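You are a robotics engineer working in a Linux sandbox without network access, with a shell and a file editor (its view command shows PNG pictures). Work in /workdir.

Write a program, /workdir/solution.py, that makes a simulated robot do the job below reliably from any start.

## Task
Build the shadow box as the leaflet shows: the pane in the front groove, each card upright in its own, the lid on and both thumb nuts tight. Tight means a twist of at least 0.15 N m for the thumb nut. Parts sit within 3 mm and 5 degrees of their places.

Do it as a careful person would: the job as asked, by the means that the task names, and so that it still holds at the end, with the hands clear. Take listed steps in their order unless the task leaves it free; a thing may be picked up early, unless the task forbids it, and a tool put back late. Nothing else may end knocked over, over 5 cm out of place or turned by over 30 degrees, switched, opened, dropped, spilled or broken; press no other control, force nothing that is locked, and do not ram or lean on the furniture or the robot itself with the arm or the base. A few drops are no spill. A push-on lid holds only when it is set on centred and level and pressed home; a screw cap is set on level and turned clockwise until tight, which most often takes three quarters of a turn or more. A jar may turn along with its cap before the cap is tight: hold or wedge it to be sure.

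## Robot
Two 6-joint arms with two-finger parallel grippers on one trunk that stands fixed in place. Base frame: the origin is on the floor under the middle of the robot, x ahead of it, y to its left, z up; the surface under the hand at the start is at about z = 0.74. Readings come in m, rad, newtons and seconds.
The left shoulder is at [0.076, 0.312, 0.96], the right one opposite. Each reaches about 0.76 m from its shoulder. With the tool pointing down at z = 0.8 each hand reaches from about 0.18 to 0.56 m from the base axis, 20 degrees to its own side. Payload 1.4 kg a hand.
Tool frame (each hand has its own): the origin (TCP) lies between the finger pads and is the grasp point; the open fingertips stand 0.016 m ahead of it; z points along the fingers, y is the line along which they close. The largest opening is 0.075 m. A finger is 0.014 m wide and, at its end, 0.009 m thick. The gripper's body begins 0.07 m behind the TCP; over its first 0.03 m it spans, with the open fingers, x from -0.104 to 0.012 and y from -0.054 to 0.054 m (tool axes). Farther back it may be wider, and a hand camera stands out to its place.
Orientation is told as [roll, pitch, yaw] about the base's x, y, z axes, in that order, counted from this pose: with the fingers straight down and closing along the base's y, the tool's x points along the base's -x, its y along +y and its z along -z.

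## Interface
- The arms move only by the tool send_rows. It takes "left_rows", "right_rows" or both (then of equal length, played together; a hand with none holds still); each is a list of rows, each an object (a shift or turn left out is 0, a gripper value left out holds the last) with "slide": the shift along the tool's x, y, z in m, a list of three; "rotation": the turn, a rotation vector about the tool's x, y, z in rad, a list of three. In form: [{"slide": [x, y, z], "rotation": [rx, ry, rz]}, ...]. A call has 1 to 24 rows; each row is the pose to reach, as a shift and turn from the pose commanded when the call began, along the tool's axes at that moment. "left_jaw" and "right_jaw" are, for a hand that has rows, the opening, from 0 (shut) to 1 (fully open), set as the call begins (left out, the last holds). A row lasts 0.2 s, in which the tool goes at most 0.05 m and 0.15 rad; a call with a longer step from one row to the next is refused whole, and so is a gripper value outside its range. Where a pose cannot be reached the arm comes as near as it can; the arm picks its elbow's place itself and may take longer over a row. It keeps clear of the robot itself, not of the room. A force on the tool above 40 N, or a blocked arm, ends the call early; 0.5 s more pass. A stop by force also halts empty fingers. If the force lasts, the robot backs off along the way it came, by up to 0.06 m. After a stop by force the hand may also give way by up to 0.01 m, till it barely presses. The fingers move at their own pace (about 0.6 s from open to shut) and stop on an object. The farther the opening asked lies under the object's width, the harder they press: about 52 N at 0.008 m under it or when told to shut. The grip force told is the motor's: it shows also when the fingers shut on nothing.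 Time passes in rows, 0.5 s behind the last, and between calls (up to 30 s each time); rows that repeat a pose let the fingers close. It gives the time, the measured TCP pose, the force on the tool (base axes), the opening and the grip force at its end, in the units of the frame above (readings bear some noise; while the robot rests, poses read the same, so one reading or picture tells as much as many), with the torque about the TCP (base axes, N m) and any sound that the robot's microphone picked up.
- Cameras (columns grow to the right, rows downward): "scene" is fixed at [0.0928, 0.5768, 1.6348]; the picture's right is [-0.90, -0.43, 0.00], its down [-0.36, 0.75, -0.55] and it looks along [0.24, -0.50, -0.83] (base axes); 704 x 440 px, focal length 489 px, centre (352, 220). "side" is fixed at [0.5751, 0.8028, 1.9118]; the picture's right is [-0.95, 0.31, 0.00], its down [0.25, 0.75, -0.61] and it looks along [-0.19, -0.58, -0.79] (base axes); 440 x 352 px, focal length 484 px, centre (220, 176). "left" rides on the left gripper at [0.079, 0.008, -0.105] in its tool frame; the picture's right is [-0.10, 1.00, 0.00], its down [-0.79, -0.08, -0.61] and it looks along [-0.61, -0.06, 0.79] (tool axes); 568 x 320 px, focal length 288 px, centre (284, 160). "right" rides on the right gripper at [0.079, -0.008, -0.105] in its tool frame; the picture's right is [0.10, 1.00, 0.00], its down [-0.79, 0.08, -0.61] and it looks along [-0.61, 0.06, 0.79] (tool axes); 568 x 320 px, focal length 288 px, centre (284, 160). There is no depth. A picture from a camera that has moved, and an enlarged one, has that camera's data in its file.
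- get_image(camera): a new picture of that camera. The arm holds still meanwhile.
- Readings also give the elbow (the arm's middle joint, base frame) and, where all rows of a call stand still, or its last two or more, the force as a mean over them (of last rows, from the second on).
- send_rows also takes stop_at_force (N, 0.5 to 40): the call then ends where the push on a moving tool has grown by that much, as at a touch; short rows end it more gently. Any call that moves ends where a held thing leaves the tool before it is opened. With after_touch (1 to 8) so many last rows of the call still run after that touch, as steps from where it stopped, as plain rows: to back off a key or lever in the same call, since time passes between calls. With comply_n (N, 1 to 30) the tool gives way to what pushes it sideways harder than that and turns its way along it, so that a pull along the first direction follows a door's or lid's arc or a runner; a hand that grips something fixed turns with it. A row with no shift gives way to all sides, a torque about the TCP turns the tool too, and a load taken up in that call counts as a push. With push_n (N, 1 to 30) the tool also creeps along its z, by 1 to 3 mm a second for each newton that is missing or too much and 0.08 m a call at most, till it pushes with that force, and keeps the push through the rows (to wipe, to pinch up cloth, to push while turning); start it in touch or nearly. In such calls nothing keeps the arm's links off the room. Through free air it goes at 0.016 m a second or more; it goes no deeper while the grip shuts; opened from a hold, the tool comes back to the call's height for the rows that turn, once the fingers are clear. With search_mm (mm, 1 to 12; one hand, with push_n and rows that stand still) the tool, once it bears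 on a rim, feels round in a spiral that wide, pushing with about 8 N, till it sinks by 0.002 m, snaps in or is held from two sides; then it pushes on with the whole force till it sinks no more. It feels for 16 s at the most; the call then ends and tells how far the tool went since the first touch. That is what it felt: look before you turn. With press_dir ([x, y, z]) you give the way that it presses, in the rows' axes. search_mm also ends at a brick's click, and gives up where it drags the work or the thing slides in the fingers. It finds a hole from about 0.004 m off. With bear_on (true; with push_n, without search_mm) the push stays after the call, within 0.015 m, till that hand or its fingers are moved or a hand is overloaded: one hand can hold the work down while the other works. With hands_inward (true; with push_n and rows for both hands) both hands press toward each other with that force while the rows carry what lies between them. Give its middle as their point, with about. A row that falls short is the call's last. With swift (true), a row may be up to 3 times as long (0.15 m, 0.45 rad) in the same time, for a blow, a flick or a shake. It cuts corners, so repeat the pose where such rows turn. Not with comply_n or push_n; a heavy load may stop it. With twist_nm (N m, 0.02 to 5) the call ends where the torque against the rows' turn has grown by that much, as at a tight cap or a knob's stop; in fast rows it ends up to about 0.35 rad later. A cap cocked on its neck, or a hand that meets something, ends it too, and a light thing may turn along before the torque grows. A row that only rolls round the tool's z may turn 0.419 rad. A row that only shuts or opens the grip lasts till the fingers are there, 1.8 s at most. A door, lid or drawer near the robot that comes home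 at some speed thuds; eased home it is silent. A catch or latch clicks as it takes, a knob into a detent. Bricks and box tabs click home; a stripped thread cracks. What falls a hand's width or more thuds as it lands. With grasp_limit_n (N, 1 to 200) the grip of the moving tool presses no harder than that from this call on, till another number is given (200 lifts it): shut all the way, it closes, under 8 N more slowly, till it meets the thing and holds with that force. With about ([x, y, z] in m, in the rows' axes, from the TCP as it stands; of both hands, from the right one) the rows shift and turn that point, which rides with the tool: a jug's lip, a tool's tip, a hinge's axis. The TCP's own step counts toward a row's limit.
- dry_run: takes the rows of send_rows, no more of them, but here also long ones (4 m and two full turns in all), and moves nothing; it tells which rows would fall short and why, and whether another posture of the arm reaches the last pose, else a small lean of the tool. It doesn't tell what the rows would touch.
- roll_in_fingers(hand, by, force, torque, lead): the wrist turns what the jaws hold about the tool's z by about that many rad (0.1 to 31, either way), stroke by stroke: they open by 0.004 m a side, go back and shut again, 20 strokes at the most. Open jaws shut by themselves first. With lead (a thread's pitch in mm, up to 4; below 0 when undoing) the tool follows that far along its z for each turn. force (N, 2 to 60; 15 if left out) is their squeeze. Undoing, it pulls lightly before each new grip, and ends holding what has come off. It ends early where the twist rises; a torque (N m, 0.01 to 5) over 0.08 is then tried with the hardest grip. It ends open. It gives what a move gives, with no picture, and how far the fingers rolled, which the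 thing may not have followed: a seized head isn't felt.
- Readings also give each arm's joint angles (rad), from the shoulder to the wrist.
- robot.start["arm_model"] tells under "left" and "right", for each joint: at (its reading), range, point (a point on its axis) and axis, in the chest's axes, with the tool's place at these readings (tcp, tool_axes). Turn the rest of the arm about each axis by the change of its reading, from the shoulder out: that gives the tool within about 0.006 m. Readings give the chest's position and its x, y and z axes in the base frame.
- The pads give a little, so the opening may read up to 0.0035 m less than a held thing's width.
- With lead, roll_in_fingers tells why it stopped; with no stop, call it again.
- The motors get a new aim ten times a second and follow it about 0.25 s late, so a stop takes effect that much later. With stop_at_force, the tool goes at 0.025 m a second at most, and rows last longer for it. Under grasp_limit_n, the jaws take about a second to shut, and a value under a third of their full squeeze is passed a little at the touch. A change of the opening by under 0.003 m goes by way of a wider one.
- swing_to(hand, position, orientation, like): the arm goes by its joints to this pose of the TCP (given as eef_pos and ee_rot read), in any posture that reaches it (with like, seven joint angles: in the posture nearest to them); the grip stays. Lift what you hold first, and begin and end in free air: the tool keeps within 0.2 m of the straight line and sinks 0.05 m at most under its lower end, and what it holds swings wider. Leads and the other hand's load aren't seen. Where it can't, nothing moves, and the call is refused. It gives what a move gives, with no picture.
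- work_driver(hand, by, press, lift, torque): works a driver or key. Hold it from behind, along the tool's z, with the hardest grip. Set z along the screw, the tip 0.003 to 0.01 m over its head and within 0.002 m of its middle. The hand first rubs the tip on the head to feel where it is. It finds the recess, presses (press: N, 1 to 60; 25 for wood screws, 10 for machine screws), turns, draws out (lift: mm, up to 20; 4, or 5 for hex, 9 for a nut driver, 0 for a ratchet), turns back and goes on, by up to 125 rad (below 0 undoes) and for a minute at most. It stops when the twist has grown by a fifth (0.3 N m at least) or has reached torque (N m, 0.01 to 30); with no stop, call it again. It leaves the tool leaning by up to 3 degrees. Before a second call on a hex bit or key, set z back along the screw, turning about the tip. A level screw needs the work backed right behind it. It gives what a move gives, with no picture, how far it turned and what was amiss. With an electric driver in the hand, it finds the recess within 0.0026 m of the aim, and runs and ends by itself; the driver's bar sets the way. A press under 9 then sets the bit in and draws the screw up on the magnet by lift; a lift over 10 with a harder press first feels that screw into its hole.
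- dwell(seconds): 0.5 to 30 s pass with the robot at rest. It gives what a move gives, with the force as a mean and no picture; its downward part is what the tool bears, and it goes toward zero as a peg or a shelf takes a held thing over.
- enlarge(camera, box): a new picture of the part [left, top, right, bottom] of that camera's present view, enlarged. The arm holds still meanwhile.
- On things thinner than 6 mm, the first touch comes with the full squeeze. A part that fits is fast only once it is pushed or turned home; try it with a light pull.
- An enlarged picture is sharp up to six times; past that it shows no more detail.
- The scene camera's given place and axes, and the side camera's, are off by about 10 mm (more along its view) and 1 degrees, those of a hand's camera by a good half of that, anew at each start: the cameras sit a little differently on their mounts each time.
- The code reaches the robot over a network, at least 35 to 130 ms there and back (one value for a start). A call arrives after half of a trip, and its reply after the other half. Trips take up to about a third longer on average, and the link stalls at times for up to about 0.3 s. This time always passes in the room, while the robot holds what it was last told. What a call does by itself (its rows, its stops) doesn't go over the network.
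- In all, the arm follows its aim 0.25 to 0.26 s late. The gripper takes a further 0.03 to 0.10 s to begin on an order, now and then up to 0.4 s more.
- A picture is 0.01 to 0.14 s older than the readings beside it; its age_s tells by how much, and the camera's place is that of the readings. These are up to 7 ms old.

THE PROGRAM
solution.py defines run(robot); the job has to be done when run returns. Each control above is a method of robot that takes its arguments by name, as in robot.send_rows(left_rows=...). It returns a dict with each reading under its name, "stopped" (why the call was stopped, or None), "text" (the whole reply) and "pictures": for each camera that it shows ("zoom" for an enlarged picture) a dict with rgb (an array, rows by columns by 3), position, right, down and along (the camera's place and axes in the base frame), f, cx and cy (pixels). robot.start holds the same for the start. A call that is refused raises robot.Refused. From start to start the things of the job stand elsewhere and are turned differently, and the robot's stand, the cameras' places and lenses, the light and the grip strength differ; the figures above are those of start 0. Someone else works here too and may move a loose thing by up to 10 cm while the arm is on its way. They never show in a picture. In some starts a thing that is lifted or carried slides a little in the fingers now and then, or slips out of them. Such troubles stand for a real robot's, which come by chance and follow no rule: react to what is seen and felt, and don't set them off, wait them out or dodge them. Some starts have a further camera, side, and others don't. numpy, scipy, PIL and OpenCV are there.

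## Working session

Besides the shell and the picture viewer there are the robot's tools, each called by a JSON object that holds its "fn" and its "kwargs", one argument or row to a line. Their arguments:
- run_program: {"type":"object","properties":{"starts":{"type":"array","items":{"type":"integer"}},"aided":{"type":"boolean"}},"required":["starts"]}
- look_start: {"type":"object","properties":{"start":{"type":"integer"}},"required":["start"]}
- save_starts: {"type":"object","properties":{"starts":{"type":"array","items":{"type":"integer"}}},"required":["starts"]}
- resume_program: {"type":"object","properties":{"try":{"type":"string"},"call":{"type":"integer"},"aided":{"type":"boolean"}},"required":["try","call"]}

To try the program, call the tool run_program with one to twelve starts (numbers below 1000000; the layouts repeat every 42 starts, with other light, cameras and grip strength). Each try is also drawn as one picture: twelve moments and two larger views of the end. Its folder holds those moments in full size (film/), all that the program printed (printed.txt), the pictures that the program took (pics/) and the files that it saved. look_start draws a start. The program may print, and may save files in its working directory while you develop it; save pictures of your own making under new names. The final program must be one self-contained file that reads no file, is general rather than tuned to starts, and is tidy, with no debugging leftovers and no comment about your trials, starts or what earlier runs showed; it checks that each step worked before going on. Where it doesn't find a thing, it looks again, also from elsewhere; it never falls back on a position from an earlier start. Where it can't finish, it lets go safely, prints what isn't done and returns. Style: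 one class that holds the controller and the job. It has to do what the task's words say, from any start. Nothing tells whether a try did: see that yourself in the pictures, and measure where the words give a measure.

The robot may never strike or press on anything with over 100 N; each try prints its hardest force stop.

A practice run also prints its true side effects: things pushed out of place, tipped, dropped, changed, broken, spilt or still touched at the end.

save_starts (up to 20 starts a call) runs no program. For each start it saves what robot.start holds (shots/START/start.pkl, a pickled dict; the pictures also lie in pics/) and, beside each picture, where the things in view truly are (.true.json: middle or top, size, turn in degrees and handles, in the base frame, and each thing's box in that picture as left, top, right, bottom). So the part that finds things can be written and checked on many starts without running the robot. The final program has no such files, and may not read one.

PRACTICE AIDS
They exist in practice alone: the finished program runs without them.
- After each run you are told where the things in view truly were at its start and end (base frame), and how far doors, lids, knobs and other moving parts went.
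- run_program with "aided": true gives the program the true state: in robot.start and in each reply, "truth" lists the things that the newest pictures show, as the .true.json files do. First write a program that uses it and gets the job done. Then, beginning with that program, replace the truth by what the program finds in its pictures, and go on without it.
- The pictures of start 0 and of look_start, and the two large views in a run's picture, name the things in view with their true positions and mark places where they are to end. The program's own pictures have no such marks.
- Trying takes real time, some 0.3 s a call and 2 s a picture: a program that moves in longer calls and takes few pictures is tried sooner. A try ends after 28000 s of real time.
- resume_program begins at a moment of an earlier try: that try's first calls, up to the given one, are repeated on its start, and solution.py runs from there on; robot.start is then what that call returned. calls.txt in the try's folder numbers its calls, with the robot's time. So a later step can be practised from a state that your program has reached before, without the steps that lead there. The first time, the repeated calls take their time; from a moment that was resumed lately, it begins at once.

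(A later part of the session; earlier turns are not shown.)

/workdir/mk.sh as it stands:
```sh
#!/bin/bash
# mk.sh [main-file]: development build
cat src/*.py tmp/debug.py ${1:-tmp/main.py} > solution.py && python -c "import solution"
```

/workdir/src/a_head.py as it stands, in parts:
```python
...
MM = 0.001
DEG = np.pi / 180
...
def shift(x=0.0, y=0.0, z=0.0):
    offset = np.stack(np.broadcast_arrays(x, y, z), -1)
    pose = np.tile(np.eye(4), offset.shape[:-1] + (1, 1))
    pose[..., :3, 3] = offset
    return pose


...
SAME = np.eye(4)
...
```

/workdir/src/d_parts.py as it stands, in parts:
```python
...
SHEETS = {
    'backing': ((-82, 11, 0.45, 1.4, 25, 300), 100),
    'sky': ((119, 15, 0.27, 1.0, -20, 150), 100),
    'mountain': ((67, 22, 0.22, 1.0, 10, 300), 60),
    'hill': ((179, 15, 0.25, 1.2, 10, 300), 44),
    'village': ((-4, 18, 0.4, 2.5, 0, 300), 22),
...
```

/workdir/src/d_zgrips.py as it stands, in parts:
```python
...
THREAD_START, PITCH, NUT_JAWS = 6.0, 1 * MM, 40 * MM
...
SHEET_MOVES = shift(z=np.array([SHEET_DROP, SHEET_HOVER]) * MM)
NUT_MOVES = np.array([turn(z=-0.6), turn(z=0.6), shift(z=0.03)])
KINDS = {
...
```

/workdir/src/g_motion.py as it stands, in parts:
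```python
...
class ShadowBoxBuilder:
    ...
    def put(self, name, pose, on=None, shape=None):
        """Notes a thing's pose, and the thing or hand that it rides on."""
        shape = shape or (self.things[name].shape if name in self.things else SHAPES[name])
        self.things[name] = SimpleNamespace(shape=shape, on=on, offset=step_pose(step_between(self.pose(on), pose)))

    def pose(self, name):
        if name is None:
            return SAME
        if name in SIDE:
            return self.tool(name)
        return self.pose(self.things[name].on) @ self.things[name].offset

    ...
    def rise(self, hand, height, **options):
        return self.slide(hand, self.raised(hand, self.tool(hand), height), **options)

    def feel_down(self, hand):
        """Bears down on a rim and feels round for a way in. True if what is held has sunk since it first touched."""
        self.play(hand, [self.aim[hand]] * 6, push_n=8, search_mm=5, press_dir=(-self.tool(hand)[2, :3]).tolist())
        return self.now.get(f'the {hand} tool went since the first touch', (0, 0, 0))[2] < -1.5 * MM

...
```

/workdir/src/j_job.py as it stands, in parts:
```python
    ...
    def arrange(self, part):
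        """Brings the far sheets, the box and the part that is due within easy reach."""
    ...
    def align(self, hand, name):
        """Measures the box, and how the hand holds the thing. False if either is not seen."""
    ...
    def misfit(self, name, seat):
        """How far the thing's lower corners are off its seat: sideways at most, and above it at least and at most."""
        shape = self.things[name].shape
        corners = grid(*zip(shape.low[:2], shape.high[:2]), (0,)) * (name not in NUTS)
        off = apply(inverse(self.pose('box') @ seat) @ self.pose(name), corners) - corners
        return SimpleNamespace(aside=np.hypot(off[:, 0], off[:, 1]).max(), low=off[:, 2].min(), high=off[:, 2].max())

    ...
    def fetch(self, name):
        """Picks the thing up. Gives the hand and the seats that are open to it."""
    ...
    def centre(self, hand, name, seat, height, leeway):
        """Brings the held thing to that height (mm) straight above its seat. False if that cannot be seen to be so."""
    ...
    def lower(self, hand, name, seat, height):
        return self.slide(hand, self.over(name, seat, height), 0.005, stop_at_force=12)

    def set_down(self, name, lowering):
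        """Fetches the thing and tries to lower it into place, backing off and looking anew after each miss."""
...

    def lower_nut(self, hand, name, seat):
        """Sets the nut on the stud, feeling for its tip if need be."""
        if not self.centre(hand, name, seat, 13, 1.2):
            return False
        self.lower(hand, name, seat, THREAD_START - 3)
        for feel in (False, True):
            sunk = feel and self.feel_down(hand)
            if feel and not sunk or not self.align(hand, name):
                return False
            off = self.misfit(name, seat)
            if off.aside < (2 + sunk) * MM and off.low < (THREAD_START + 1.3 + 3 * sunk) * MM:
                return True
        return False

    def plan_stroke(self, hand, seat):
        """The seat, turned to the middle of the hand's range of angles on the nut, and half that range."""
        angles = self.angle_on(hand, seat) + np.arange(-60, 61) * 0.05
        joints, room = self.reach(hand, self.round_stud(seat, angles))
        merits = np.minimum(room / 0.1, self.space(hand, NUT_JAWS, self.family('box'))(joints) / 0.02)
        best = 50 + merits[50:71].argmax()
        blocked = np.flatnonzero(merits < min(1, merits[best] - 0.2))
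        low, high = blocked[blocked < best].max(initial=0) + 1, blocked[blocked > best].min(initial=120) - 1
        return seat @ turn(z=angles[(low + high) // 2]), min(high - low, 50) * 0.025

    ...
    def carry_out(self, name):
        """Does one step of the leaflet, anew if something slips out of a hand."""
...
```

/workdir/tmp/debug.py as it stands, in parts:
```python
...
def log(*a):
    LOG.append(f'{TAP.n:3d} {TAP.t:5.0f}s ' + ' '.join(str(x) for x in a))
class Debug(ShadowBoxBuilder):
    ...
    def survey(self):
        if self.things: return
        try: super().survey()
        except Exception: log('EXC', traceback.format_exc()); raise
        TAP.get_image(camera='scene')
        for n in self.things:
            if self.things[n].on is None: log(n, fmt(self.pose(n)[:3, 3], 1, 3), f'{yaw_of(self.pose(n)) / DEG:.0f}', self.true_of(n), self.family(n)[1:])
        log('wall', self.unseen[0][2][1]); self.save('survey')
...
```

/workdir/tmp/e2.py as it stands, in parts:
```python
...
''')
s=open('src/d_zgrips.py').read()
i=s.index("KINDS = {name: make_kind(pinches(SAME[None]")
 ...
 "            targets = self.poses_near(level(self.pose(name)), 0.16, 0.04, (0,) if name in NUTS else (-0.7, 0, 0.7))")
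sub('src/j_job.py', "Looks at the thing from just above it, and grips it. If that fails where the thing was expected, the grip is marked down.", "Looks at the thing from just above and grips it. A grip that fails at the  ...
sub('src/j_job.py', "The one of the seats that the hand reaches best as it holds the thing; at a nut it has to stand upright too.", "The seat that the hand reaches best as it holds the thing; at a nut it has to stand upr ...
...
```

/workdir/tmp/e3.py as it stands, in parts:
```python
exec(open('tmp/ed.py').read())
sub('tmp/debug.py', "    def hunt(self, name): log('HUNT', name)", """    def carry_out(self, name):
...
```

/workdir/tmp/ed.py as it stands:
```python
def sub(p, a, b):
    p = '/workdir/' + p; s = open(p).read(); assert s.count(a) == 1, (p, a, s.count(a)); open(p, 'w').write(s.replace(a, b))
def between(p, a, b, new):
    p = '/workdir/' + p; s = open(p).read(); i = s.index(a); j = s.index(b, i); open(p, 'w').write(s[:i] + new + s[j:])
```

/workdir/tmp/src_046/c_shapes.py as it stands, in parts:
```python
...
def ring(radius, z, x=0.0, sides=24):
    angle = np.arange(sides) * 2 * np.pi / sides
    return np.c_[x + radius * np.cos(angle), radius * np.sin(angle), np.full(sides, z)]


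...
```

View /workdir/tmp/a.png

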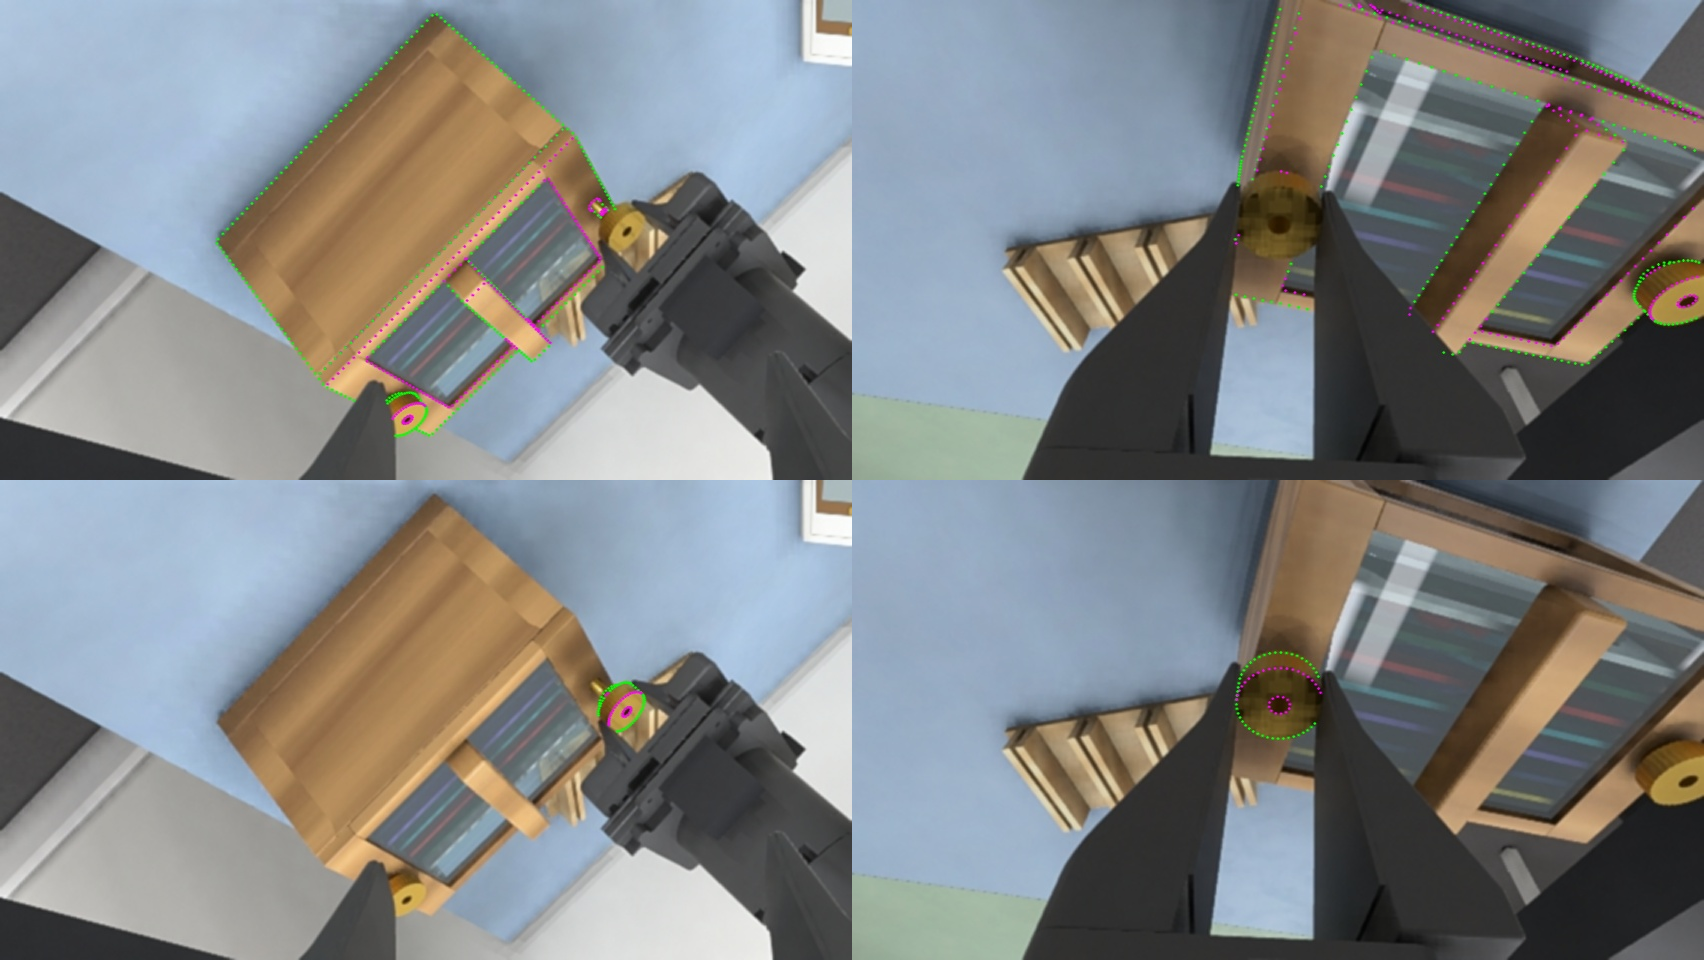

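```bash
cd /workdir; cat > tmp/nuts.py <<'E'
import re, glob, sys, numpy as np
np.set_printoptions(precision=1, suppress=True)
rows=[]
for run in sys.argv[1:]:
    for f in sorted(glob.glob(f'runs/{run}_start*/log.txt')):
        name=None; out=[]; prev=None; state=None
        L=open(f).read().split('\n')
        for l in L:
            m=re.search(r'==  before (\w+)',l)
            if m:
                if out: print(f[5:-8],name,' '.join(out))
                name=m[1]; out=[]; prev=None
            if name not in('first','second'): continue
            if 'ALIGN True' in l:
                v=[np.array(x.split(),float) for x in re.findall(r'\[([^\]]*)\]',l)]
                if len(v)==4:
                    if prev is not None and prev[3][2]>=10 and v[3][2]<10:
                        out.append(f'| err{(prev[2]-prev[3])[:2]} off {np.hypot(*prev[3][:2]):.1f}>{np.hypot(*v[3][:2]):.1f} z{v[3][2]:.0f}')
                        rows.append((np.hypot(*prev[3][:2]),v[3][2]<7.5,np.hypot(*(prev[2]-prev[3])[:2])))
                    prev=v
            m=re.search(r'first touch: \[(.*)\]',l)
            if m: out.append('feel%.1f'%(1e3*float(m[1].split(',')[2])))
        if out: print(f[5:-8],name,' '.join(out))
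r=np.array(rows); print(len(r),'direct',r[:,1].mean(),'err pct',np.percentile(r[:,2],[50,80,90,97]))
for a,b in((0,.7),(.7,1.2),(1.2,1.7),(1.7,2.2),(2.2,9)):
    k=(r[:,0]>=a)&(r[:,0]<b); print(a,b,k.sum(),r[k,1].mean().round(2))
E
python tmp/nuts.py 041 043 044 045 046 049 | grep -v "z6$\|z5$" | cut -c1-260
```

```text
041_start350 second | err[ 0.8 -2.5] off 3.0>4.1 z9 feel-3.5
041_start353 first | err[-0.4 -2.4] off 1.7>1.7 z9 feel-4.5
041_start366 first | err[-1.4 -1. ] off 1.1>2.4 z9 feel-4.8
049_start420 second | err[ 0.8 -0.9] off 1.7>2.5 z9 feel-6.7
049_start423 first | err[ 0.5 -0.5] off 1.4>0.9 z9 feel-4.5
049_start423 second | err[ 1.6 -0.4] off 1.4>1.4 z9 feel0.0 | err[ 2.2 -0.2] off 2.4>2.6 z9 feel-0.1 | err[ 2.3 -0.2] off 2.5>2.5 z9 feel-1.4 | err[ 1.2 -1. ] off 1.4>2.6 z9 feel0.1 | err[ 2.2 -0.7] off 2.6>2.4 z9 feel0.3 | err[ 2.3 -0.9] off 3.5>3.4 z9 feel0.
049_start425 second | err[1.1 0.2] off 1.4>0.8 z8 feel-4.5
049_start430 first | err[-0.1  1.1] off 0.8>1.7 z9 feel-3.5
049_start433 first | err[ 2.3 -0.8] off 3.5>3.1 z9 feel-3.6
049_start436 second | err[1.3 0.6] off 1.9>3.8 z9 feel-3.5
049_start446 second | err[-0.3 -0.1] off 1.0>1.2 z7
60 direct 0.6166666666666667 err pct [1.2 1.8 2.2 2.4]
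0 0.7 9 0.89
0.7 1.2 11 0.73
1.2 1.7 18 0.61
1.7 2.2 13 0.62
2.2 9 9 0.22
```

```bash
cd /workdir; cat src/a_head.py; sed -n 1,45p src/c_shapes.py; cat tmp/m_lean.py; grep -n "== " runs/049_start423/log.txt | tail -5
```

```text
"""Builds the shadow box: eight sheets from back to front, the lid, two thumb nuts.

Things are found by fitting the edges of their known shapes to the pictures of the hand cameras.
The arms are first calibrated on the box. While one hand then sets a part in, the other one watches.
"""
import itertools
from contextlib import suppress
from types import SimpleNamespace

import cv2
import numpy as np
from scipy.optimize import least_squares
from scipy.sparse.csgraph import dijkstra
from scipy.spatial import ConvexHull
from scipy.spatial.transform import Rotation

MM = 0.001
DEG = np.pi / 180
TABLE = 0.74


# ---------------------------------------------------------------- poses (4 x 4 matrices)

def shift(x=0.0, y=0.0, z=0.0):
    offset = np.stack(np.broadcast_arrays(x, y, z), -1)
    pose = np.tile(np.eye(4), offset.shape[:-1] + (1, 1))
    pose[..., :3, 3] = offset
    return pose


def turn(x=0.0, y=0.0, z=0.0):
    vector = np.stack(np.broadcast_arrays(x, y, z), -1)
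    pose = np.tile(np.eye(4), vector.shape[:-1] + (1, 1))
    pose[..., :3, :3] = Rotation.from_rotvec(vector.reshape(-1, 3)).as_matrix().reshape(vector.shape + (3,))
    return pose


def inverse(pose):
    back = pose.copy()
    back[..., :3, :3] = np.swapaxes(pose[..., :3, :3], -1, -2)
    back[..., :3, 3:] = -back[..., :3, :3] @ pose[..., :3, 3:]
    return back


def apply(pose, points):
    moved = np.asarray(points) @ np.swapaxes(pose[..., :3, :3], -1, -2)
    return moved + (pose[..., None, :3, 3] if pose.ndim > 2 else pose[:3, 3])


def step_pose(step):
    return shift(*step[:3]) @ turn(*step[3:])


def step_between(a, b):
    """Shift and rotation vector that lead from pose a to pose b, in a's axes."""
    rel = inverse(a) @ b
    return np.r_[rel[:3, 3], Rotation.from_matrix(rel[:3, :3]).as_rotvec()]


def along(a, b, shares):
    """Poses on the straight way from a to b."""
    step = np.multiply.outer(step_between(a, b), shares)
    return a @ shift(*step[:3]) @ turn(*step[3:])


def gap(a, b):
    step = step_between(a, b)
    return np.linalg.norm(step[:3]), np.linalg.norm(step[3:])


def close(a, b):
    distance, angle = gap(a, b)
    return distance < 0.022 and angle < 0.2


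def standing(x, y, yaw, z=TABLE):
    return shift(x, y, z) @ turn(z=yaw)


def yaw_of(pose):
    return np.arctan2(pose[..., 1, 0], pose[..., 0, 0])


def level(pose):
    return standing(pose[0, 3], pose[1, 3], yaw_of(pose))


def wrap(angle, period=2 * np.pi):
    return (angle + period / 2) % period - period / 2


def grid(*axes):
    return np.stack(np.meshgrid(*axes, indexing='ij'), -1).reshape(-1, len(axes))


SAME = np.eye(4)
DOWN = turn(y=np.pi)
FACINGS = turn(z=np.array([0, np.pi]))


# ---------------------------------------------------------------- shapes (sizes in mm)

def block(xs, ys, zs):
    return grid(xs, ys, zs).astype(float)


def ring(radius, z, x=0.0, sides=24):
    angle = np.arange(sides) * 2 * np.pi / sides
    return np.c_[x + radius * np.cos(angle), radius * np.sin(angle), np.full(sides, z)]


def mirrored(solids):
    return solids + [np.asarray(solid) * [-1, 1, 1] for solid in solids]


def facets(corners):
    """Planes and edges (two ends, two face normals) of a convex solid."""
    hull = ConvexHull(corners)
    planes, face = np.unique(hull.equations.round(6) + 0.0, axis=0, return_inverse=True)
    face = face.ravel()
    edges = [(*hull.points[np.delete(hull.simplices[i], k)], planes[face[i], :3], planes[face[j], :3])
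             for i, others in enumerate(hull.neighbors) for k, j in enumerate(others)
             if face[i] < face[j]]
    return planes, edges


def hole_rim(x, z, radius):
    rim = ring(radius, z, x, 12)
    return [(a, b, np.array([0.0, 0.0, 1.0]), ([x, 0, z] - (a + b) / 2) / radius)
            for a, b in zip(rim, np.roll(rim, 1, 0))]


def spread_out(points, count):
    """The indices of so many of the points, each as far as can be from those before."""
    chosen, distance = [0], np.full(len(points), np.inf)
    while len(chosen) < min(count, len(points)):
        distance = np.minimum(distance, np.linalg.norm(points - points[chosen[-1]], axis=1))
        chosen.append(distance.argmax())
    return chosen


def sparse(points, count):
    return points[spread_out(points, count)]


def lean_drop(b, name, rng):
    holder = next(k for k, s in HOLDERS.items() if name in s); i = HOLDERS[holder].index(name)
    side = [d for d in (-1, 1) if 0 <= i + d < 4 and b.things[HOLDERS[holder][i + d]].on == holder]
    if not side: return
    b.arrange(name)
    hand, grip, seats = b.choose(name)
    if not b.grasp(hand, name, grip): return
    slot = b.pose(holder) @ IN_SLOTS[i]; t0 = b.tool(hand)
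    up = shift(z=0.0215) @ t0
    b.slide(hand, up, 0.006); b.settle(hand, up, MM)
    foot = slot @ shift(z=0.021)
    b.slide(hand, foot @ turn(x=-side[0] * 12 * DEG) @ inverse(foot) @ b.tool(hand), 0.006)
    b.put(name, b.pose(name)); b.set_jaws(hand, 0.016); b.rise(hand, 0.06)
    TAP.get_image(camera='scene'); log('DROP', [t for t in TAP.truth if name in t['name']])
    b.save('dropped'); STATES[TAP.n]['args'] = hand, name
    b.recover(hand, name)
    TAP.get_image(camera='scene'); log('RECOVERED', [t for t in TAP.truth if name in t['name']])
def main(b):
    b.survey()
    rng = np.random.default_rng(0)
    for name in STEPS[:6]:
        try:
            lean_drop(b, name, rng); b.carry_out(name); b.done.append(name)
        except Stuck as e:
            log('STUCK', e); break
333:269   445s ==  before snow real 955s cpu 151s
377:300   493s ==  before pane real 1043s cpu 164s
418:329   545s ==  before lid real 1138s cpu 178s
453:355   585s ==  before first nut real 1220s cpu 191s
562:487   888s ==  before second nut real 1553s cpu 219s
```

```bash
cd /workdir; cat src/h_sight.py
```

```text
    # ------------------------------------------------------------ seeing

    def lens(self, hand):
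        """The hand's camera in the tool's frame."""
        return make_lens(self.robot.start['pictures'][hand], self.mount[hand])

    def framed(self, hand, tools, marks):
        """For each pose of the open hand, the share of the marks that its camera shows past the fingers."""
        lens, points = self.lens(hand), apply(inverse(tools), marks).reshape(-1, 3)
        shown = in_frame(lens, project(lens, points))
        for shape, pose in [(ARM[2][1], SAME), *fingers(WIDEST)]:
            shown &= ~hidden_by(shape, pose, lens.pose[:3, 3], points)
        return shown.reshape(len(tools), -1).mean(1)

    def look(self, hand, around=None):
        """A view from the hand's camera, enlarged to just show the points, if any are given."""
        lens, scale = self.lens(hand), 1.0
        pose, size = self.tool(hand) @ lens.pose, lens.size
        if around is not None:
            pixels = np.clip(project(lens, apply(inverse(self.tool(hand)), around)), 0, size)
            scale = max(((np.ptp(pixels, axis=0) + 24) / size).max(), 0.2)
        if scale > 0.85:
            reply = self.robot.get_image(camera=hand)
        else:
            corner = np.clip((pixels.min(0) + pixels.max(0) - size * scale) / 2, 0, size * (1 - scale))
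            reply = self.robot.enlarge(camera=hand, box=np.r_[corner, corner + size * scale].tolist())
        view = make_view(*reply['pictures'].values(), pose, self.gains[hand])
        view.hand, view.motors, view.opening = hand, self.joints(hand) - self.offsets[hand], self.opening(hand)
        view.arms = [self.arm(hand)[2]] + self.arm(hand)[-2:] + self.arm(OTHER[hand])
        view.blockers = view.arms
        return view

    def corners(self, *names):
        return np.vstack([apply(self.pose(name), np.vstack(self.things[name].shape.solids)) for name in names])

    def find(self, name, views, guesses, sigma=UPRIGHT, tries=3, parts=None):
        """The best fit of a thing and its riders to the views, begun at the likeliest of the guesses."""
        parts = parts or self.parts(name)
        parts = [part for part in parts if part[0].opaque] or parts
        for view in views:
            view.blockers = view.arms + [(TRUNK, SAME)] + self.placed(self.family(name))
        starts = likely_poses(views, parts, guesses, tries) if len(guesses) > tries and parts[0][0].opaque else guesses
        if not len(starts):
            return fit([], parts, guesses[0], sigma)
        pixel = np.median([np.linalg.norm(starts[0][:3, 3] - view.pose[:3, 3]) / view.f for view in views])
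        first = np.clip((20 if sigma is ANY_WAY else 8) * MM / pixel, 6, 24)
        reaches = (*np.geomspace(first, 4, 3 + (first > 12)).round(), 3, 2)
        return best_of(fit(views, parts, start, sigma, reaches, level(start) if sigma is UPRIGHT else start)
                       for start in starts)

    def viewpoints(self, hand, target, also=(), wanted=0.04):
        """Free and reachable poses from which the hand's camera sees the point just past the fingers."""
        low, high = (0, 12 * DEG, 0.24, -90 * DEG, -22 * DEG), (360 * DEG, 68 * DEG, 0.54, 90 * DEG, 22 * DEG)
        bearing, slant, distance, roll, pan = np.random.default_rng(0).uniform(low, high, (40000, 5)).T
        sight = turn(z=bearing + np.pi / 2) @ turn(x=np.pi - slant)
        cameras = shift(*target) @ sight @ shift(z=-distance) @ turn(z=roll) @ turn(x=-14 * DEG, y=pan)
        tools = cameras @ inverse(self.mount[hand])
        joints, room = self.reach(hand, tools)
        good = np.flatnonzero((room > 0.1) & (tools[:, 2, 2] < -0.4) & (joints[:, 1] > -1.0))
        free = self.space(hand, WIDEST, also=also)(joints[good])
        good = good[free >= min(wanted, np.sort(free)[-30:].min(initial=wanted).clip(0.02))][:1200]
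        odd = (np.square(pan / (22 * DEG)) + 3 * np.maximum(tools[:, 2, 2] + 0.7, 0)
               + np.maximum(abs(joints[:, 0] - 0.3) - 1, 0))
        return SimpleNamespace(tools=tools[good], joints=joints[good], sight=sight[good, :3, 2],
                               distance=distance[good], odd=odd[good])

    def look_from(self, hand, tool, around=None):
        self.travel(hand, tool, None if self.family(hand) else WIDEST)
        self.play(hand, [self.aim[hand]])
        return self.look(hand, around)

    def look_round(self, hand, target, count, farthest=0.46):
        """So many views of a point, from postures of the arm that differ as much as can be."""
        self.park(OTHER[hand])
        options = self.viewpoints(hand, target)
        plain = np.argsort(options.odd + 10 * np.maximum(options.distance - farthest, 0))[:250]
        features = np.c_[options.joints * [1, 1, 1, 1, 1.5, 0.6], options.sight][plain]
        chosen = sorted(plain[spread_out(features, count + 1)[1:]], key=lambda k: options.joints[k, 5])
        return [self.look_from(hand, options.tools[index]) for index in chosen]

    def look_closely(self, name):
        """A view, if there is one to be had, of the thing's last place by the nearest free hand, past all else."""
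        hand = min(self.free_hands(), key=lambda free: gap(self.tool(free), self.pose(name))[0])
        marks = apply(self.pose(name), sparse(self.things[name].shape.points, 12))
        options = self.viewpoints(hand, marks.mean(0))
        seen = in_sight((options.tools @ self.mount[hand])[:, :3, 3], marks, self.obstacles(self.family(name))[1:])
        costs = options.odd + 3 * options.distance + joint_way(options.joints, self.joints(hand)) - 3 * seen
        return [self.look_from(hand, tool) for tool in options.tools[np.argsort(costs)[:1]]]

    def overview(self, hand, place):
        x, y, lean, inward = place
        above = standing(x, -y * SIDE[hand], inward * DEG * SIDE[hand], 1.0)
        return self.look_from(hand, above @ DOWN @ turn(y=lean * DEG))

    def table_poses(self, step=8 * MM, turns=np.arange(0, 360, 10) * DEG):
        return standing(*grid(np.arange(0.14, 0.66, step), np.arange(-0.54, 0.38, step), turns).T)

    def poses_near(self, pose, radius, step, turns):
        x, y, yaw = grid(*[np.arange(-radius, radius + step / 2, step)] * 2, turns).T
        return shift(x, y) @ pose @ turn(z=yaw)

    # ------------------------------------------------------------ calibration and survey

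    def calibrate_mount(self, hand, views):
        """Finds how the camera sits on the hand from where it shows the open fingers."""
        own = [SimpleNamespace(**{**vars(view), 'pose': self.mount[hand], 'blockers': [(ARM[2][1], SAME)]})
               for view in views if view.hand == hand]
        parts = fingers(own[0].opening)
        start = likely_poses(own, parts, shift(*grid(*[np.arange(-15, 16, 2) * MM] * 3).T), 1)[0]
        found = fit(own, parts, start, [10 * MM] * 3 + [0.15 * DEG] * 3, (14, 9, 6, 4, 4), SAME)
        if found.share < 0.3:
            raise Stuck(f'the {hand} camera does not show the fingers')
        self.mount[hand] = inverse(found.pose) @ self.mount[hand]

    def aim_views(self, views):
        """Gives views the camera poses that follow from the calibration."""
        for view in views:
            joints = view.motors + self.offsets[view.hand]
            view.pose = link_poses(view.hand, joints)[2] @ self.mount[view.hand]
            view.arms = view.arms[3:]
            own = arm_parts(view.hand, joints, view.opening)
            view.arms = [own[2]] + own[-2:] + view.arms

    def calibrate_joints(self, views, radius):
        """Finds each joint's offset, and the box, such that all views agree on where the box stands."""
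        box, corners = self.pose('box'), grid((-0.089, 0.089), (-0.056, 0.056), (0, BOX_TOP * MM))
        guesses = self.poses_near(box, radius, radius / 8, np.arange(-8, 9, 4) * DEG)
        fits = [best_of(self.find('box', [view], starts, ANY_WAY, 2) for starts in (guesses, [box])) for view in views]
        seen = [(view, project(view, apply(found.pose, corners))) for view, found in zip(views, fits)
                if found.share > 0.42 and found.count > 60]
        prior = np.r_[np.tile([0.8, 0.6, 0.6, 1.6, 1.5, 2.5], 2) * DEG, np.tile([0.6 * MM] * 3 + [0.25 * DEG] * 3, 2)]

        def unpack(x):
            offsets, mounts = (x[:24] * prior).reshape(2, 2, 6)
            return (dict(zip(SIDE, offsets)), {hand: self.mount[hand] @ step_pose(m) for hand, m in zip(SIDE, mounts)},
                    box @ standing(x[24] * MM, x[25] * MM, x[26] * DEG, 0))

        def misses(x):
            offsets, mounts, pose = unpack(x)
            errors = []
            for view, pixels in seen:
                camera = link_poses(view.hand, view.motors + offsets[view.hand])[2] @ mounts[view.hand]
                errors.append(project(SimpleNamespace(pose=camera, f=view.f, centre=view.centre),
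                                      apply(pose, corners)) - pixels)
            return np.reshape(errors, (-1, 16))

        x, weights = np.zeros(27), np.ones(len(seen))
        for scale in (8, 4, 2, 1.5):
            x = least_squares(lambda y: np.r_[(misses(y) * weights[:, None]).ravel(), y[:24], y[24:] / 50], x).x
            errors = np.sqrt(np.mean(misses(x) ** 2, axis=1))
            weights = 1 / (1 + (errors / scale) ** 2)
        self.offsets, self.mount, box = unpack(x)
        self.put('box', box)
        self.aim_views(views)
        return [view for (view, _), error in zip(seen, errors) if error < 2]

    def find_box(self, views):
        """A first idea of where the box stands, before the arms are calibrated."""
        parts = [(SHAPES['box'], SAME), (SHAPES['studs'], SAME)]
        best = (0, None)
        for guess in likely_poses(views, parts[:1], self.table_poses(12 * MM, np.arange(0, 360, 15) * DEG), 6):
            near = self.poses_near(guess, 0.04, 8 * MM, np.arange(-10, 11, 5) * DEG)
            fits = [self.find('box', [view], near, ANY_WAY, 1, parts) for view in views]
            found = max(fits, key=lambda f: f.count * f.share ** 2)
            if found.share > 0.45:
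                best = max(best, (sum(f.count * f.share ** 2 for f in fits), found.pose), key=lambda pair: pair[0])
        if best[1] is not None:
            self.put('box', level(best[1]))
            self.put('studs', self.pose('box'), 'box')

    def calibrate(self):
        """Looks at the box from many postures of each arm. Gives the views."""
        views = [self.overview(hand, OVERVIEWS[0]) for hand in SIDE]
        for place in OVERVIEWS[1:]:
            views += [self.overview(hand, place) for hand in SIDE]
            for hand in SIDE:
                self.calibrate_mount(hand, views)
            self.aim_views(views)
            self.find_box(views)
            if 'box' in self.things:
                break
        else:
            raise Stuck('the box was not found')
        for _ in range(3):
            for hand in SIDE:
                views += self.look_round(hand, apply(self.pose('box'), [0, 0, 0.07]), 5)
            self.calibrate_joints(views, 0.048)
            either_way = [self.find('box', views, [pose], BETWEEN_HANDS) for pose in self.pose('box') @ FACINGS]
            self.put('box', level(best_of(either_way).pose))
            agreeing = [view.hand for view in self.calibrate_joints(views, 0.008)]
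            if min(agreeing.count(hand) for hand in SIDE) >= 4:
                return views
        raise Stuck('the arms could not be calibrated on the box')

    def mat_edge(self, views, strips):
        """The index of the last of these rows of points that lies on the mat."""
        mat, seen = np.zeros(len(strips)), np.full(len(strips), 3.0)
        for view in views:
            pixels = project(view, strips)
            sight = in_frame(view, pixels) * (1 - sample(covered(view, view.arms + self.placed()), pixels))
            mat += (likeness(MAT, sample(view.image, pixels)) * sight).sum(1)
            seen += sight.sum(1)
        return np.argmax(np.cumsum(mat / seen - 0.25))

    def find_room(self, views):
        """Finds the table's near edge, the wall beyond the mat's right edge, and the leaflet."""
        xs, ys = np.arange(0.28, 0.05, -0.01), np.arange(-0.38, -0.8, -0.01)
        across = grid(xs, np.arange(-0.35, 0.25, 0.02), (TABLE,)).reshape(len(xs), -1, 3)
        lengthwise = grid(np.arange(0.25, 0.56, 0.02), ys, (TABLE,)).reshape(-1, len(ys), 3).swapaxes(0, 1)
        self.table_edge = xs[self.mat_edge(views, across)]
        self.unseen = [slab((-1, 2), (-2, min(ys[self.mat_edge(views, lengthwise)] - 0.01, -0.435)), (0, 2))]
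        guesses = grid(np.arange(0.54, 0.8, 0.008), np.arange(-0.35, 0.3, 0.015), np.arange(-105, -74, 3) * DEG)
        for view in views:
            view.blockers = view.arms + self.placed()
        leaflet = likely_poses(views, [(SHAPES['leaflet'], SAME)], standing(*guesses.T), 1)
        if leaflet:
            self.put('leaflet', leaflet[0])
        else:
            self.unseen.append(slab((0.68, 2), (-2, 2), (0, 1.03)))

    def seek(self, name, views):
        """Seeks a thing on the table, clear of the others: round its last place if it had one, else everywhere."""
        step, new = (4 if name in NUTS else 8) * MM, name not in self.things
        if new:
            shape, sheets = SHAPES[name.split()[-1]], HOLDERS.get(name, ())
            parts = [(shape, SAME)] + [(SHAPES[sheet], slot) for sheet, slot in zip(sheets, IN_SLOTS)]
            guesses = self.table_poses(step, np.arange(0, TURNS.get(name, 360), 9) * DEG)
        else:
            parts, turns = self.parts(name), np.arange(-63, 64, 9) * (name not in NUTS)
            guesses = self.poses_near(level(self.pose(name)), 0.136, step, np.unique(turns) * DEG)
        taken, middle = blocks_of(self.placed(self.family(name))), np.array([[0, 0, 0.003, 0.013]])
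        found = self.find(name, views, guesses[clearance(moved_balls(guesses, middle), taken) > 0], parts=parts)
        alone = best_of(self.find(name, [view], [found.pose], BETWEEN_HANDS, parts=parts) for view in views)
        if not trusted(alone) or colour_score(views, parts, found.pose[None])[0] < 0.2:
            return False
        if new or gap(found.pose, self.pose(name))[0] > 0.025:
            self.homes[name] = level(found.pose)
        self.put(name, found.pose, shape=parts[0][0])
        for sheet, slot in zip(HOLDERS.get(name, ()) * new, IN_SLOTS):
            self.put(sheet, found.pose @ slot, name)
        return True

    def refind(self, name, views):
        """The best fit of a thing that stands on the table, near where it is thought to be."""
        found = self.find(name, views, [self.pose(name)])
        if found.share < 0.45:
            near = self.poses_near(self.pose(name), 40 * MM, 4 * MM, np.arange(-9, 10, 3) * DEG * (name not in NUTS))
            return clearly_better(found, self.find(name, views, near, tries=2))
        return found

    def locate(self, name, views):
        """Corrects the pose of a thing that stands on the table. False if the views do not show it."""
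        found = self.refind(name, views)
        if trusted(found):
            self.put(name, found.pose)
        return trusted(found) or self.seek(name, views)

    def hunt(self, name):
        """Looks for a thing that is not seen at its place: closely, then from one overview after another."""
        views, places = self.look_closely(name), list(OVERVIEWS)
        while not (views and self.seek(name, views)):
            if not places:
                raise Stuck(f'the {name} was not found again')
            place = places.pop(0)
            views += [self.overview(hand, place) for hand in self.free_hands()]

    def survey(self):
        """Calibrates the arms and finds everything."""
        views, missing = self.calibrate(), [*HOLDERS, 'lid', *NUTS]
        fresh = views[:4]
        for place in (*OVERVIEWS[2:], None):
            missing = [name for name in missing if not self.seek(name, views if name in NUTS else fresh)]
            if not missing:
                return self.find_room(views)
            if place:
                views += [self.overview(hand, place) for hand in SIDE]
                fresh += views[-2:]
        raise Stuck('not found: ' + ', '.join(missing))
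```

```bash
cd /workdir; cp -r src tmp/src_049; python tmp/st.py 049 | grep nut; python - <<'E'
exec(open('tmp/ed.py').read())
between('src/j_job.py','    def lower_nut(','    def plan_stroke(','''    def on_stud(self, hand, name, seat, sunk=False):
        """Whether the held nut is seen to be down over the stud's tip; less is asked if it was felt to sink."""
        off = self.align(hand, name) and self.misfit(name, seat)
        return off and off.aside < (2 + sunk) * MM and off.low < (THREAD_START + 1.3 + 3 * sunk) * MM

    def lower_nut(self, hand, name, seat):
        """Sets the nut on the stud. If it lands on the tip, the hand feels for the way on, then tries to each side."""
        for again, aim in enumerate(seat @ NUT_AIMS):
            if not self.centre(hand, name, aim, 13, 1.2):
                break
            self.lower(hand, name, aim, THREAD_START - 3)
            if self.on_stud(hand, name, aim):
                return True
            if not again and self.feel_down(hand) and self.on_stud(hand, name, aim, sunk=True):
                return True
            self.rise(hand, 6 * MM, step=0.005)
        return False

''')
sub('src/d_zgrips.py',"NUT_MOVES = ","NUT_AIMS = np.array([SAME, *shift(*ring(2.2, 0, sides=5).T * MM)])\nNUT_MOVES = ")
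E
cat tmp/ed.py; sed -n '/def on_stud/,/def round_stud/p' src/j_job.py
cat > tmp/m_nut.py <<'E'
RESUME = ('049_start423', 487)
def main(b):
    b.carry_out('second nut'); log('DONE')
E
./mk.sh tmp/m_nut.py; awk 'length>120' src/*.py
```

```text
049 nut       n 129 fail  0 rms [1.2 1.  1.1] max [4.  3.8 6.9] held share [0.28 0.51 0.65] far box [0.5  0.59 0.66]
def sub(p, a, b):
    p = '/workdir/' + p; s = open(p).read(); assert s.count(a) == 1, (p, a, s.count(a)); open(p, 'w').write(s.replace(a, b))
def between(p, a, b, new):
    p = '/workdir/' + p; s = open(p).read(); i = s.index(a); j = s.index(b, i); open(p, 'w').write(s[:i] + new + s[j:])
    def on_stud(self, hand, name, seat, sunk=False):
        """Whether the held nut is seen to be down over the stud's tip; less is asked if it was felt to sink."""
        off = self.align(hand, name) and self.misfit(name, seat)
        return off and off.aside < (2 + sunk) * MM and off.low < (THREAD_START + 1.3 + 3 * sunk) * MM

    def lower_nut(self, hand, name, seat):
        """Sets the nut on the stud. If it lands on the tip, the hand feels for the way on, then tries to each side."""
        for again, aim in enumerate(seat @ NUT_AIMS):
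            if not self.centre(hand, name, aim, 13, 1.2):
                break
            self.lower(hand, name, aim, THREAD_START - 3)
            if self.on_stud(hand, name, aim):
                return True
            if not again and self.feel_down(hand) and self.on_stud(hand, name, aim, sunk=True):
                return True
            self.rise(hand, 6 * MM, step=0.005)
        return False

    def plan_stroke(self, hand, seat):
        """The seat, turned to the middle of the hand's range of angles on the nut, and half that range."""
        angles = self.angle_on(hand, seat) + np.arange(-60, 61) * 0.05
        joints, room = self.reach(hand, self.round_stud(seat, angles))
        merits = np.minimum(room / 0.1, self.space(hand, NUT_JAWS, self.family('box'))(joints) / 0.02)
        best = 50 + merits[50:71].argmax()
        blocked = np.flatnonzero(merits < min(1, merits[best] - 0.2))
        low, high = blocked[blocked < best].max(initial=0) + 1, blocked[blocked > best].min(initial=120) - 1
        return seat @ turn(z=angles[(low + high) // 2]), min(high - low, 50) * 0.025

    def round_stud(self, seat, angles):
```

```bash
cd /workdir; cat > tmp/nutz.py <<'E'
import re, glob, sys, numpy as np
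np.set_printoptions(precision=1, suppress=True)
R=[]
for run in sys.argv[1:]:
    for f in sorted(glob.glob(f'runs/{run}_start*/log.txt')):
        name=None
        for l in open(f):
            m=re.search(r'==  before (\w+)',l)
            if m: name=m[1]
            if name in('first','second') and 'ALIGN True' in l:
                v=[np.array(x.split(),float) for x in re.findall(r'\[([^\]]*)\]',l)]
                if len(v)==4:
                    e=v[2]-v[3]
                    if v[3][2]<10: R.append((v[3][2],v[0][2],np.hypot(*v[0][:2])))
                    if abs(e).max()>2.8: print(f[5:-8],l.strip()[:150])
R=np.array(R)
for z in np.unique(R[:,0]): k=R[:,0]==z; print(z,k.sum(),np.sort(R[k,1]),'aside max',R[k,2].max().round(1))
E
python tmp/nutz.py 036 037 038 039 040 041 049
```

```text
038_start269 367   631s   ALIGN True [1.3 1.8 2.6][-2.6 0.7 -0.0] mid believed [1.4 2.2 2.6] true [0.6 0.7 6.0] tilt 0
049_start423 382   648s   ALIGN True [-0.1 0.4 9.0][0.0 0.1 1.1] mid believed [-0.1 0.4 9.0] true [0.3 -0.9 6.0] tilt 0
049_start433 340   608s   ALIGN True [-0.8 -3.8 9.1][0.2 -0.5 -0.0] mid believed [-0.9 -3.8 9.1] true [-4.9 -1.0 16.0] tilt 2
049_start442 363   610s   ALIGN True [-1.3 -2.8 8.7][0.8 0.6 0.3] mid believed [-1.3 -2.8 8.7] true [0.1 1.0 6.0] tilt 0
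6.0 72 [2.6 4.7 5.2 5.8 5.9 5.9 6.  6.  6.  6.1 6.1 6.1 6.1 6.1 6.2 6.2 6.2 6.2
 6.2 6.2 6.2 6.2 6.2 6.2 6.2 6.2 6.2 6.2 6.3 6.3 6.3 6.3 6.3 6.3 6.3 6.3
 6.3 6.3 6.3 6.3 6.3 6.4 6.4 6.4 6.4 6.4 6.4 6.4 6.4 6.4 6.4 6.4 6.4 6.5
 6.5 6.5 6.5 6.5 6.5 6.5 6.6 6.6 6.6 6.6 6.7 6.7 6.8 6.9 7.1 7.3 8.7 9. ] aside max 3.1
7.0 2 [6.9 7.3] aside max 0.9
8.0 2 [7.4 7.6] aside max 1.3
9.0 28 [ 8.5  8.8  8.9  9.   9.2  9.2  9.3  9.4  9.4  9.4  9.4  9.4  9.4  9.4
  9.5  9.5  9.5  9.5  9.5  9.6  9.7  9.7  9.7  9.8  9.8 10.  10.  10.1] aside max 2.8
```

{"fn": "resume_program", "kwargs": {
  "try": "049_start423",
  "call": 487,
  "aided": true
}}

```text
start 423: the program ran to its end; ended at 920 s after 39 calls; force stops 14, the hardest at 69 N; side effects: none; picture: runs/050_start423/film.png
truly, at the start (base frame, m): box frame middle [0.556, -0.142, 0.808], turned -8.0 degrees; front pane middle [0.412, -0.344, 0.796], turned -106.0 degrees; snow card middle [0.488, 0.086, 0.796], turned -86.0 degrees; fir card middle [0.458, -0.357, 0.796], turned -106.0 degrees; village card middle [0.44, 0.083, 0.796], turned -86.0 degrees; hill card middle [0.504, -0.371, 0.796], turned -106.0 degrees; mountain card middle [0.536, 0.09, 0.796], turned -86.0 degrees; sky card middle [0.55, -0.384, 0.796], turned -106.0 degrees; backing card middle [0.584, 0.093, 0.796], turned -86.0 degrees; frame lid middle [0.339, 0.089, 0.753], turned -91.0 degrees; thumb nut middle [0.372, -0.177, 0.747], turned 91.0 degrees; thumb nut middle [0.349, -0.293, 0.747], turned 100.0 degrees; ribbon reel middle [0.385, 0.455, 0.749], turned -80.0 degrees; red mailer right inner wall middle [0.393, 0.585, 0.741], turned to -0.0 degrees (shut 90.0, open 0.0); card holder middle [0.481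, -0.364, 0.754], turned -106.0 degrees; red mailer right wall top middle [0.393, 0.615, 0.741], turned to -0.0 degrees (shut 90.0, open 0.0)
truly, at the end (base frame, m): box frame middle [0.351, -0.05, 0.808], turned 5.0 degrees; front pane middle [0.433, -0.244, 0.796], turned 169.0 degrees; snow card middle [0.486, 0.087, 0.796], turned -68.0 degrees; fir card middle [0.286, -0.199, 0.741], turned -169.0 degrees; village card middle [0.443, 0.065, 0.796], turned -68.0 degrees; hill card middle [0.457, -0.142, 0.742], turned 10.0 degrees; mountain card middle [0.348, -0.032, 0.808], turned 5.0 degrees; sky card middle [0.347, -0.02, 0.808], turned -175.0 degrees; backing card middle [0.346, -0.008, 0.808], turned 5.0 degrees; frame lid middle [0.335, 0.098, 0.753], turned -89.0 degrees; thumb nut middle [0.371, -0.178, 0.747], turned 93.0 degrees; thumb nut middle [0.344, -0.286, 0.747], turned 121.0 degrees; card holder middle [0.417, -0.314, 0.754], turned 169.0 degrees; card holder middle [0.508, 0.097, 0.754], turned -68.0 degrees; ribbon reel middle [0.385, 0.455, 0.749], turned -80.0 degrees; red mailer right inner wall middle [0.393, 0.585, 0.741], turned to -0.0 degrees (shut 90.0, open 0.0)
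truly, parts that move: red mailer right inner wall turns from 90 (shut) to 0 (open) degrees: -0 at the start, -0 to -0 on the way, -0 at the end; red mailer right wall top turns from 90 (shut) to 0 (open) degrees: -0 at the start, -0 to -0 on the way, -0 at the end; red mailer right outer wall turns from 90 (shut) to 0 (open) degrees: -0 at the start, -0 to -0 on the way, -0 at the end
 1758, in screw_on
    hand, seat = self.set_down(name, self.lower_nut)
                 ~~~~~~~~~~~~~^^^^^^^^^^^^^^^^^^^^^^
  File "solution.py", line 1615, in set_down
    hand, seats = self.fetch(name)
                  ~~~~~~~~~~^^^^^^
  File "solution.py", line 1964, in fetch
    def fetch(self, name): self.save('before ' + name); return super().fetch(name)
                                                               ~~~~~~~~~~~~~^^^^^^
  File "solution.py", line 1595, in fetch
    raise Stuck(f'the {name} could not be picked up')
<run_path>.Stuck: the second nut could not be picked up
```

```bash
cd /workdir; diff -r src tmp/src_049; ls -d runs/05*; grep -n "ALIGN\|!\|slide" runs/049_start433/log.txt | awk -F'[: ]+' '$2>=330 && $2<=352' | cut -c1-200
```

```text
diff -r src/d_zgrips.py tmp/src_049/d_zgrips.py
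41d40
< NUT_AIMS = np.array([SAME, *shift(*ring(2.2, 0, sides=5).T * MM)])
diff -r src/j_job.py tmp/src_049/j_job.py
307,311d306
<     def on_stud(self, hand, name, seat, sunk=False):
<         """Whether the held nut is seen to be down over the stud's tip; less is asked if it was felt to sink."""
<         off = self.align(hand, name) and self.misfit(name, seat)
<         return off and off.aside < (2 + sunk) * MM and off.low < (THREAD_START + 1.3 + 3 * sunk) * MM
< 
313,318c308,317
<         """Sets the nut on the stud. If it lands on the tip, the hand feels for the way on, then tries to each side."""
<         for again, aim in enumerate(seat @ NUT_AIMS):
<             if not self.centre(hand, name, aim, 13, 1.2):
<                 break
<             self.lower(hand, name, aim, THREAD_START - 3)
<             if self.on_stud(hand, name, aim):
---
>         """Sets the nut on the stud, feeling for its tip if need be."""
>         if not self.centre(hand, name, seat, 13, 1.2):
>             return False
>         self.lower(hand, name, seat, THREAD_START - 3)
>         for feel in (False, True):
>             sunk = feel and self.feel_down(hand)
>             if feel and not sunk or not self.align(hand, name):
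>                 return False
>             off = self.misfit(name, seat)
>             if off.aside < (2 + sunk) * MM and off.low < (THREAD_START + 1.3 + 3 * sunk) * MM:
320,322d318
<             if not again and self.feel_down(hand) and self.on_stud(hand, name, aim, sunk=True):
<                 return True
<             self.rise(hand, 6 * MM, step=0.005)
runs/050_start423
429:330   600s     slide r [4.2 -0.4 -22.9] left [0.1 -0.6 1.7][-0.0 0.0 0.2] F [1.1 0.6 0.9] w 22.8
430:331   601s     slide r [0.7 -0.1 -1.7] left [-0.3 -0.2 0.7][-0.1 0.0 0.1] F [0.2 -0.7 0.3] w 22.8
435:333   601s   ALIGN True [2.3 0.2 13.6][-0.3 -0.0 0.3] mid believed [2.3 0.2 13.6] true [-0.1 0.8 16.0] tilt 2
436:334   604s     slide r [2.3 -0.1 -0.6] left [-0.4 -1.0 -0.8][-0.0 0.2 0.2] F [-1.4 -0.7 0.1] w 22.8
437:335   605s     slide r [0.7 0.8 0.8] left [-0.4 -1.0 -0.8][-0.0 0.2 0.2] F [-0.5 -1.4 -0.4] w 22.8
438:336   606s     slide r [0.7 0.8 0.8] left [0.3 1.4 -1.4][-0.1 0.1 -0.1] F [-1.4 -2.5 -1.3] w 22.8
439:337   607s     slide r [-1.3 -0.6 1.4] left [0.3 1.5 -0.9][-0.1 0.1 -0.1] F [-0.7 -1.8 -0.5] w 22.8
440:338   608s     slide r [-1.3 -0.6 0.9] left [0.1 1.5 0.2][0.1 0.0 -0.1] F [-0.6 -2.4 -1.7] w 22.8
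445:340   608s   ALIGN True [-0.8 -3.8 9.1][0.2 -0.5 -0.0] mid believed [-0.9 -3.8 9.1] true [-4.9 -1.0 16.0] tilt 2
446:341   611s     slide r [-1.6 -3.6 4.0] left [2.2 -0.1 -2.5][0.4 -0.1 0.2] F [1.4 2.3 -0.6] w 22.8
447:342   612s     slide r [0.8 -1.7 2.7] left [1.7 -0.5 -1.1][0.4 -0.0 0.2] F [0.5 1.9 -0.4] w 22.8
448:343   612s     slide r [1.1 -1.3 1.3] left [0.2 -1.2 -1.3][0.0 -0.1 0.2] F [1.4 2.1 -0.9] w 22.8
449:344   613s     slide r [1.1 0.4 1.3] left [-0.7 -1.1 -0.4][0.0 -0.1 0.1] F [-0.3 1.4 -0.7] w 22.8
450:345   614s     slide r [0.8 1.1 0.3] left [-0.1 -0.3 -0.1][-0.1 -0.0 0.1] F [-0.6 -0.4 -1.1] w 22.8
455:347   614s   ALIGN True [-1.5 3.0 17.2][-0.3 0.2 0.0] mid believed [-1.5 3.1 17.2] true [-3.5 3.3 19.0] tilt 2
456:348   617s     slide r [-0.9 3.3 -4.2] left [-1.6 0.1 1.6][-0.2 0.1 -0.2] F [-0.7 -3.6 -0.2] w 22.8
457:349   618s     slide r [-0.6 1.3 -1.8] left [-0.7 0.1 1.6][-0.3 0.2 -0.1] F [-1.3 -1.8 0.5] w 22.8
458:350   618s     slide r [-0.3 0.4 -1.7] left [-1.0 0.8 0.9][-0.1 0.0 -0.2] F [-1.0 -2.0 -0.1] w 22.8
459:351   619s     slide r [-1.1 0.5 -1.0] left [-0.7 1.2 0.7][-0.1 0.0 -0.2] F [-1.1 -1.6 -0.8] w 22.8
460:352   620s     slide r [-1.3 0.1 -0.8] left [-0.1 0.9 0.8][-0.1 0.0 -0.1] F [-0.2 -1.6 -0.1] w 22.8
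```

```bash
cd /workdir; python - <<'E'
exec(open('tmp/ed.py').read())
sub('src/j_job.py',"off.aside < (2 + sunk) * MM and off.low < (THREAD_START + 1.3 + 3 * sunk) * MM","off.aside < (2 + sunk) * MM and abs(off.low - THREAD_START * MM) < (1.3 + 3 * sunk) * MM")
E
cat > tmp/m_nut.py <<'E'
BIAS = [np.zeros(2)]
_align = ShadowBoxBuilder.align
def align(self, hand, name):
    r = _align(self, hand, name)
    if r: self.put('box', shift(*BIAS[0]) @ self.pose('box'))
    return r
ShadowBoxBuilder.align = align
Debug.feel_down = lambda self, hand: False
def main(b):
    b.survey(); b.arrange('backing'); b.done = list(SHEETS)
    b.carry_out('lid'); b.done.append('lid')
    got = b.fetch('first nut'); Debug.fetch = lambda s, n: got
    for a in (20, 140, 260):
        BIAS[0] = 2.6 * MM * np.array([np.cos(a * DEG), np.sin(a * DEG)]); log('BIAS', a)
        try: b.set_down('first nut', b.lower_nut); log('ENGAGED')
        except Stuck as e: log('STUCK', e)
        b.rise(got[0], 0.03)
E
./mk.sh tmp/m_nut.py; awk 'length>120' src/*.py
```

```text
(no output)
```

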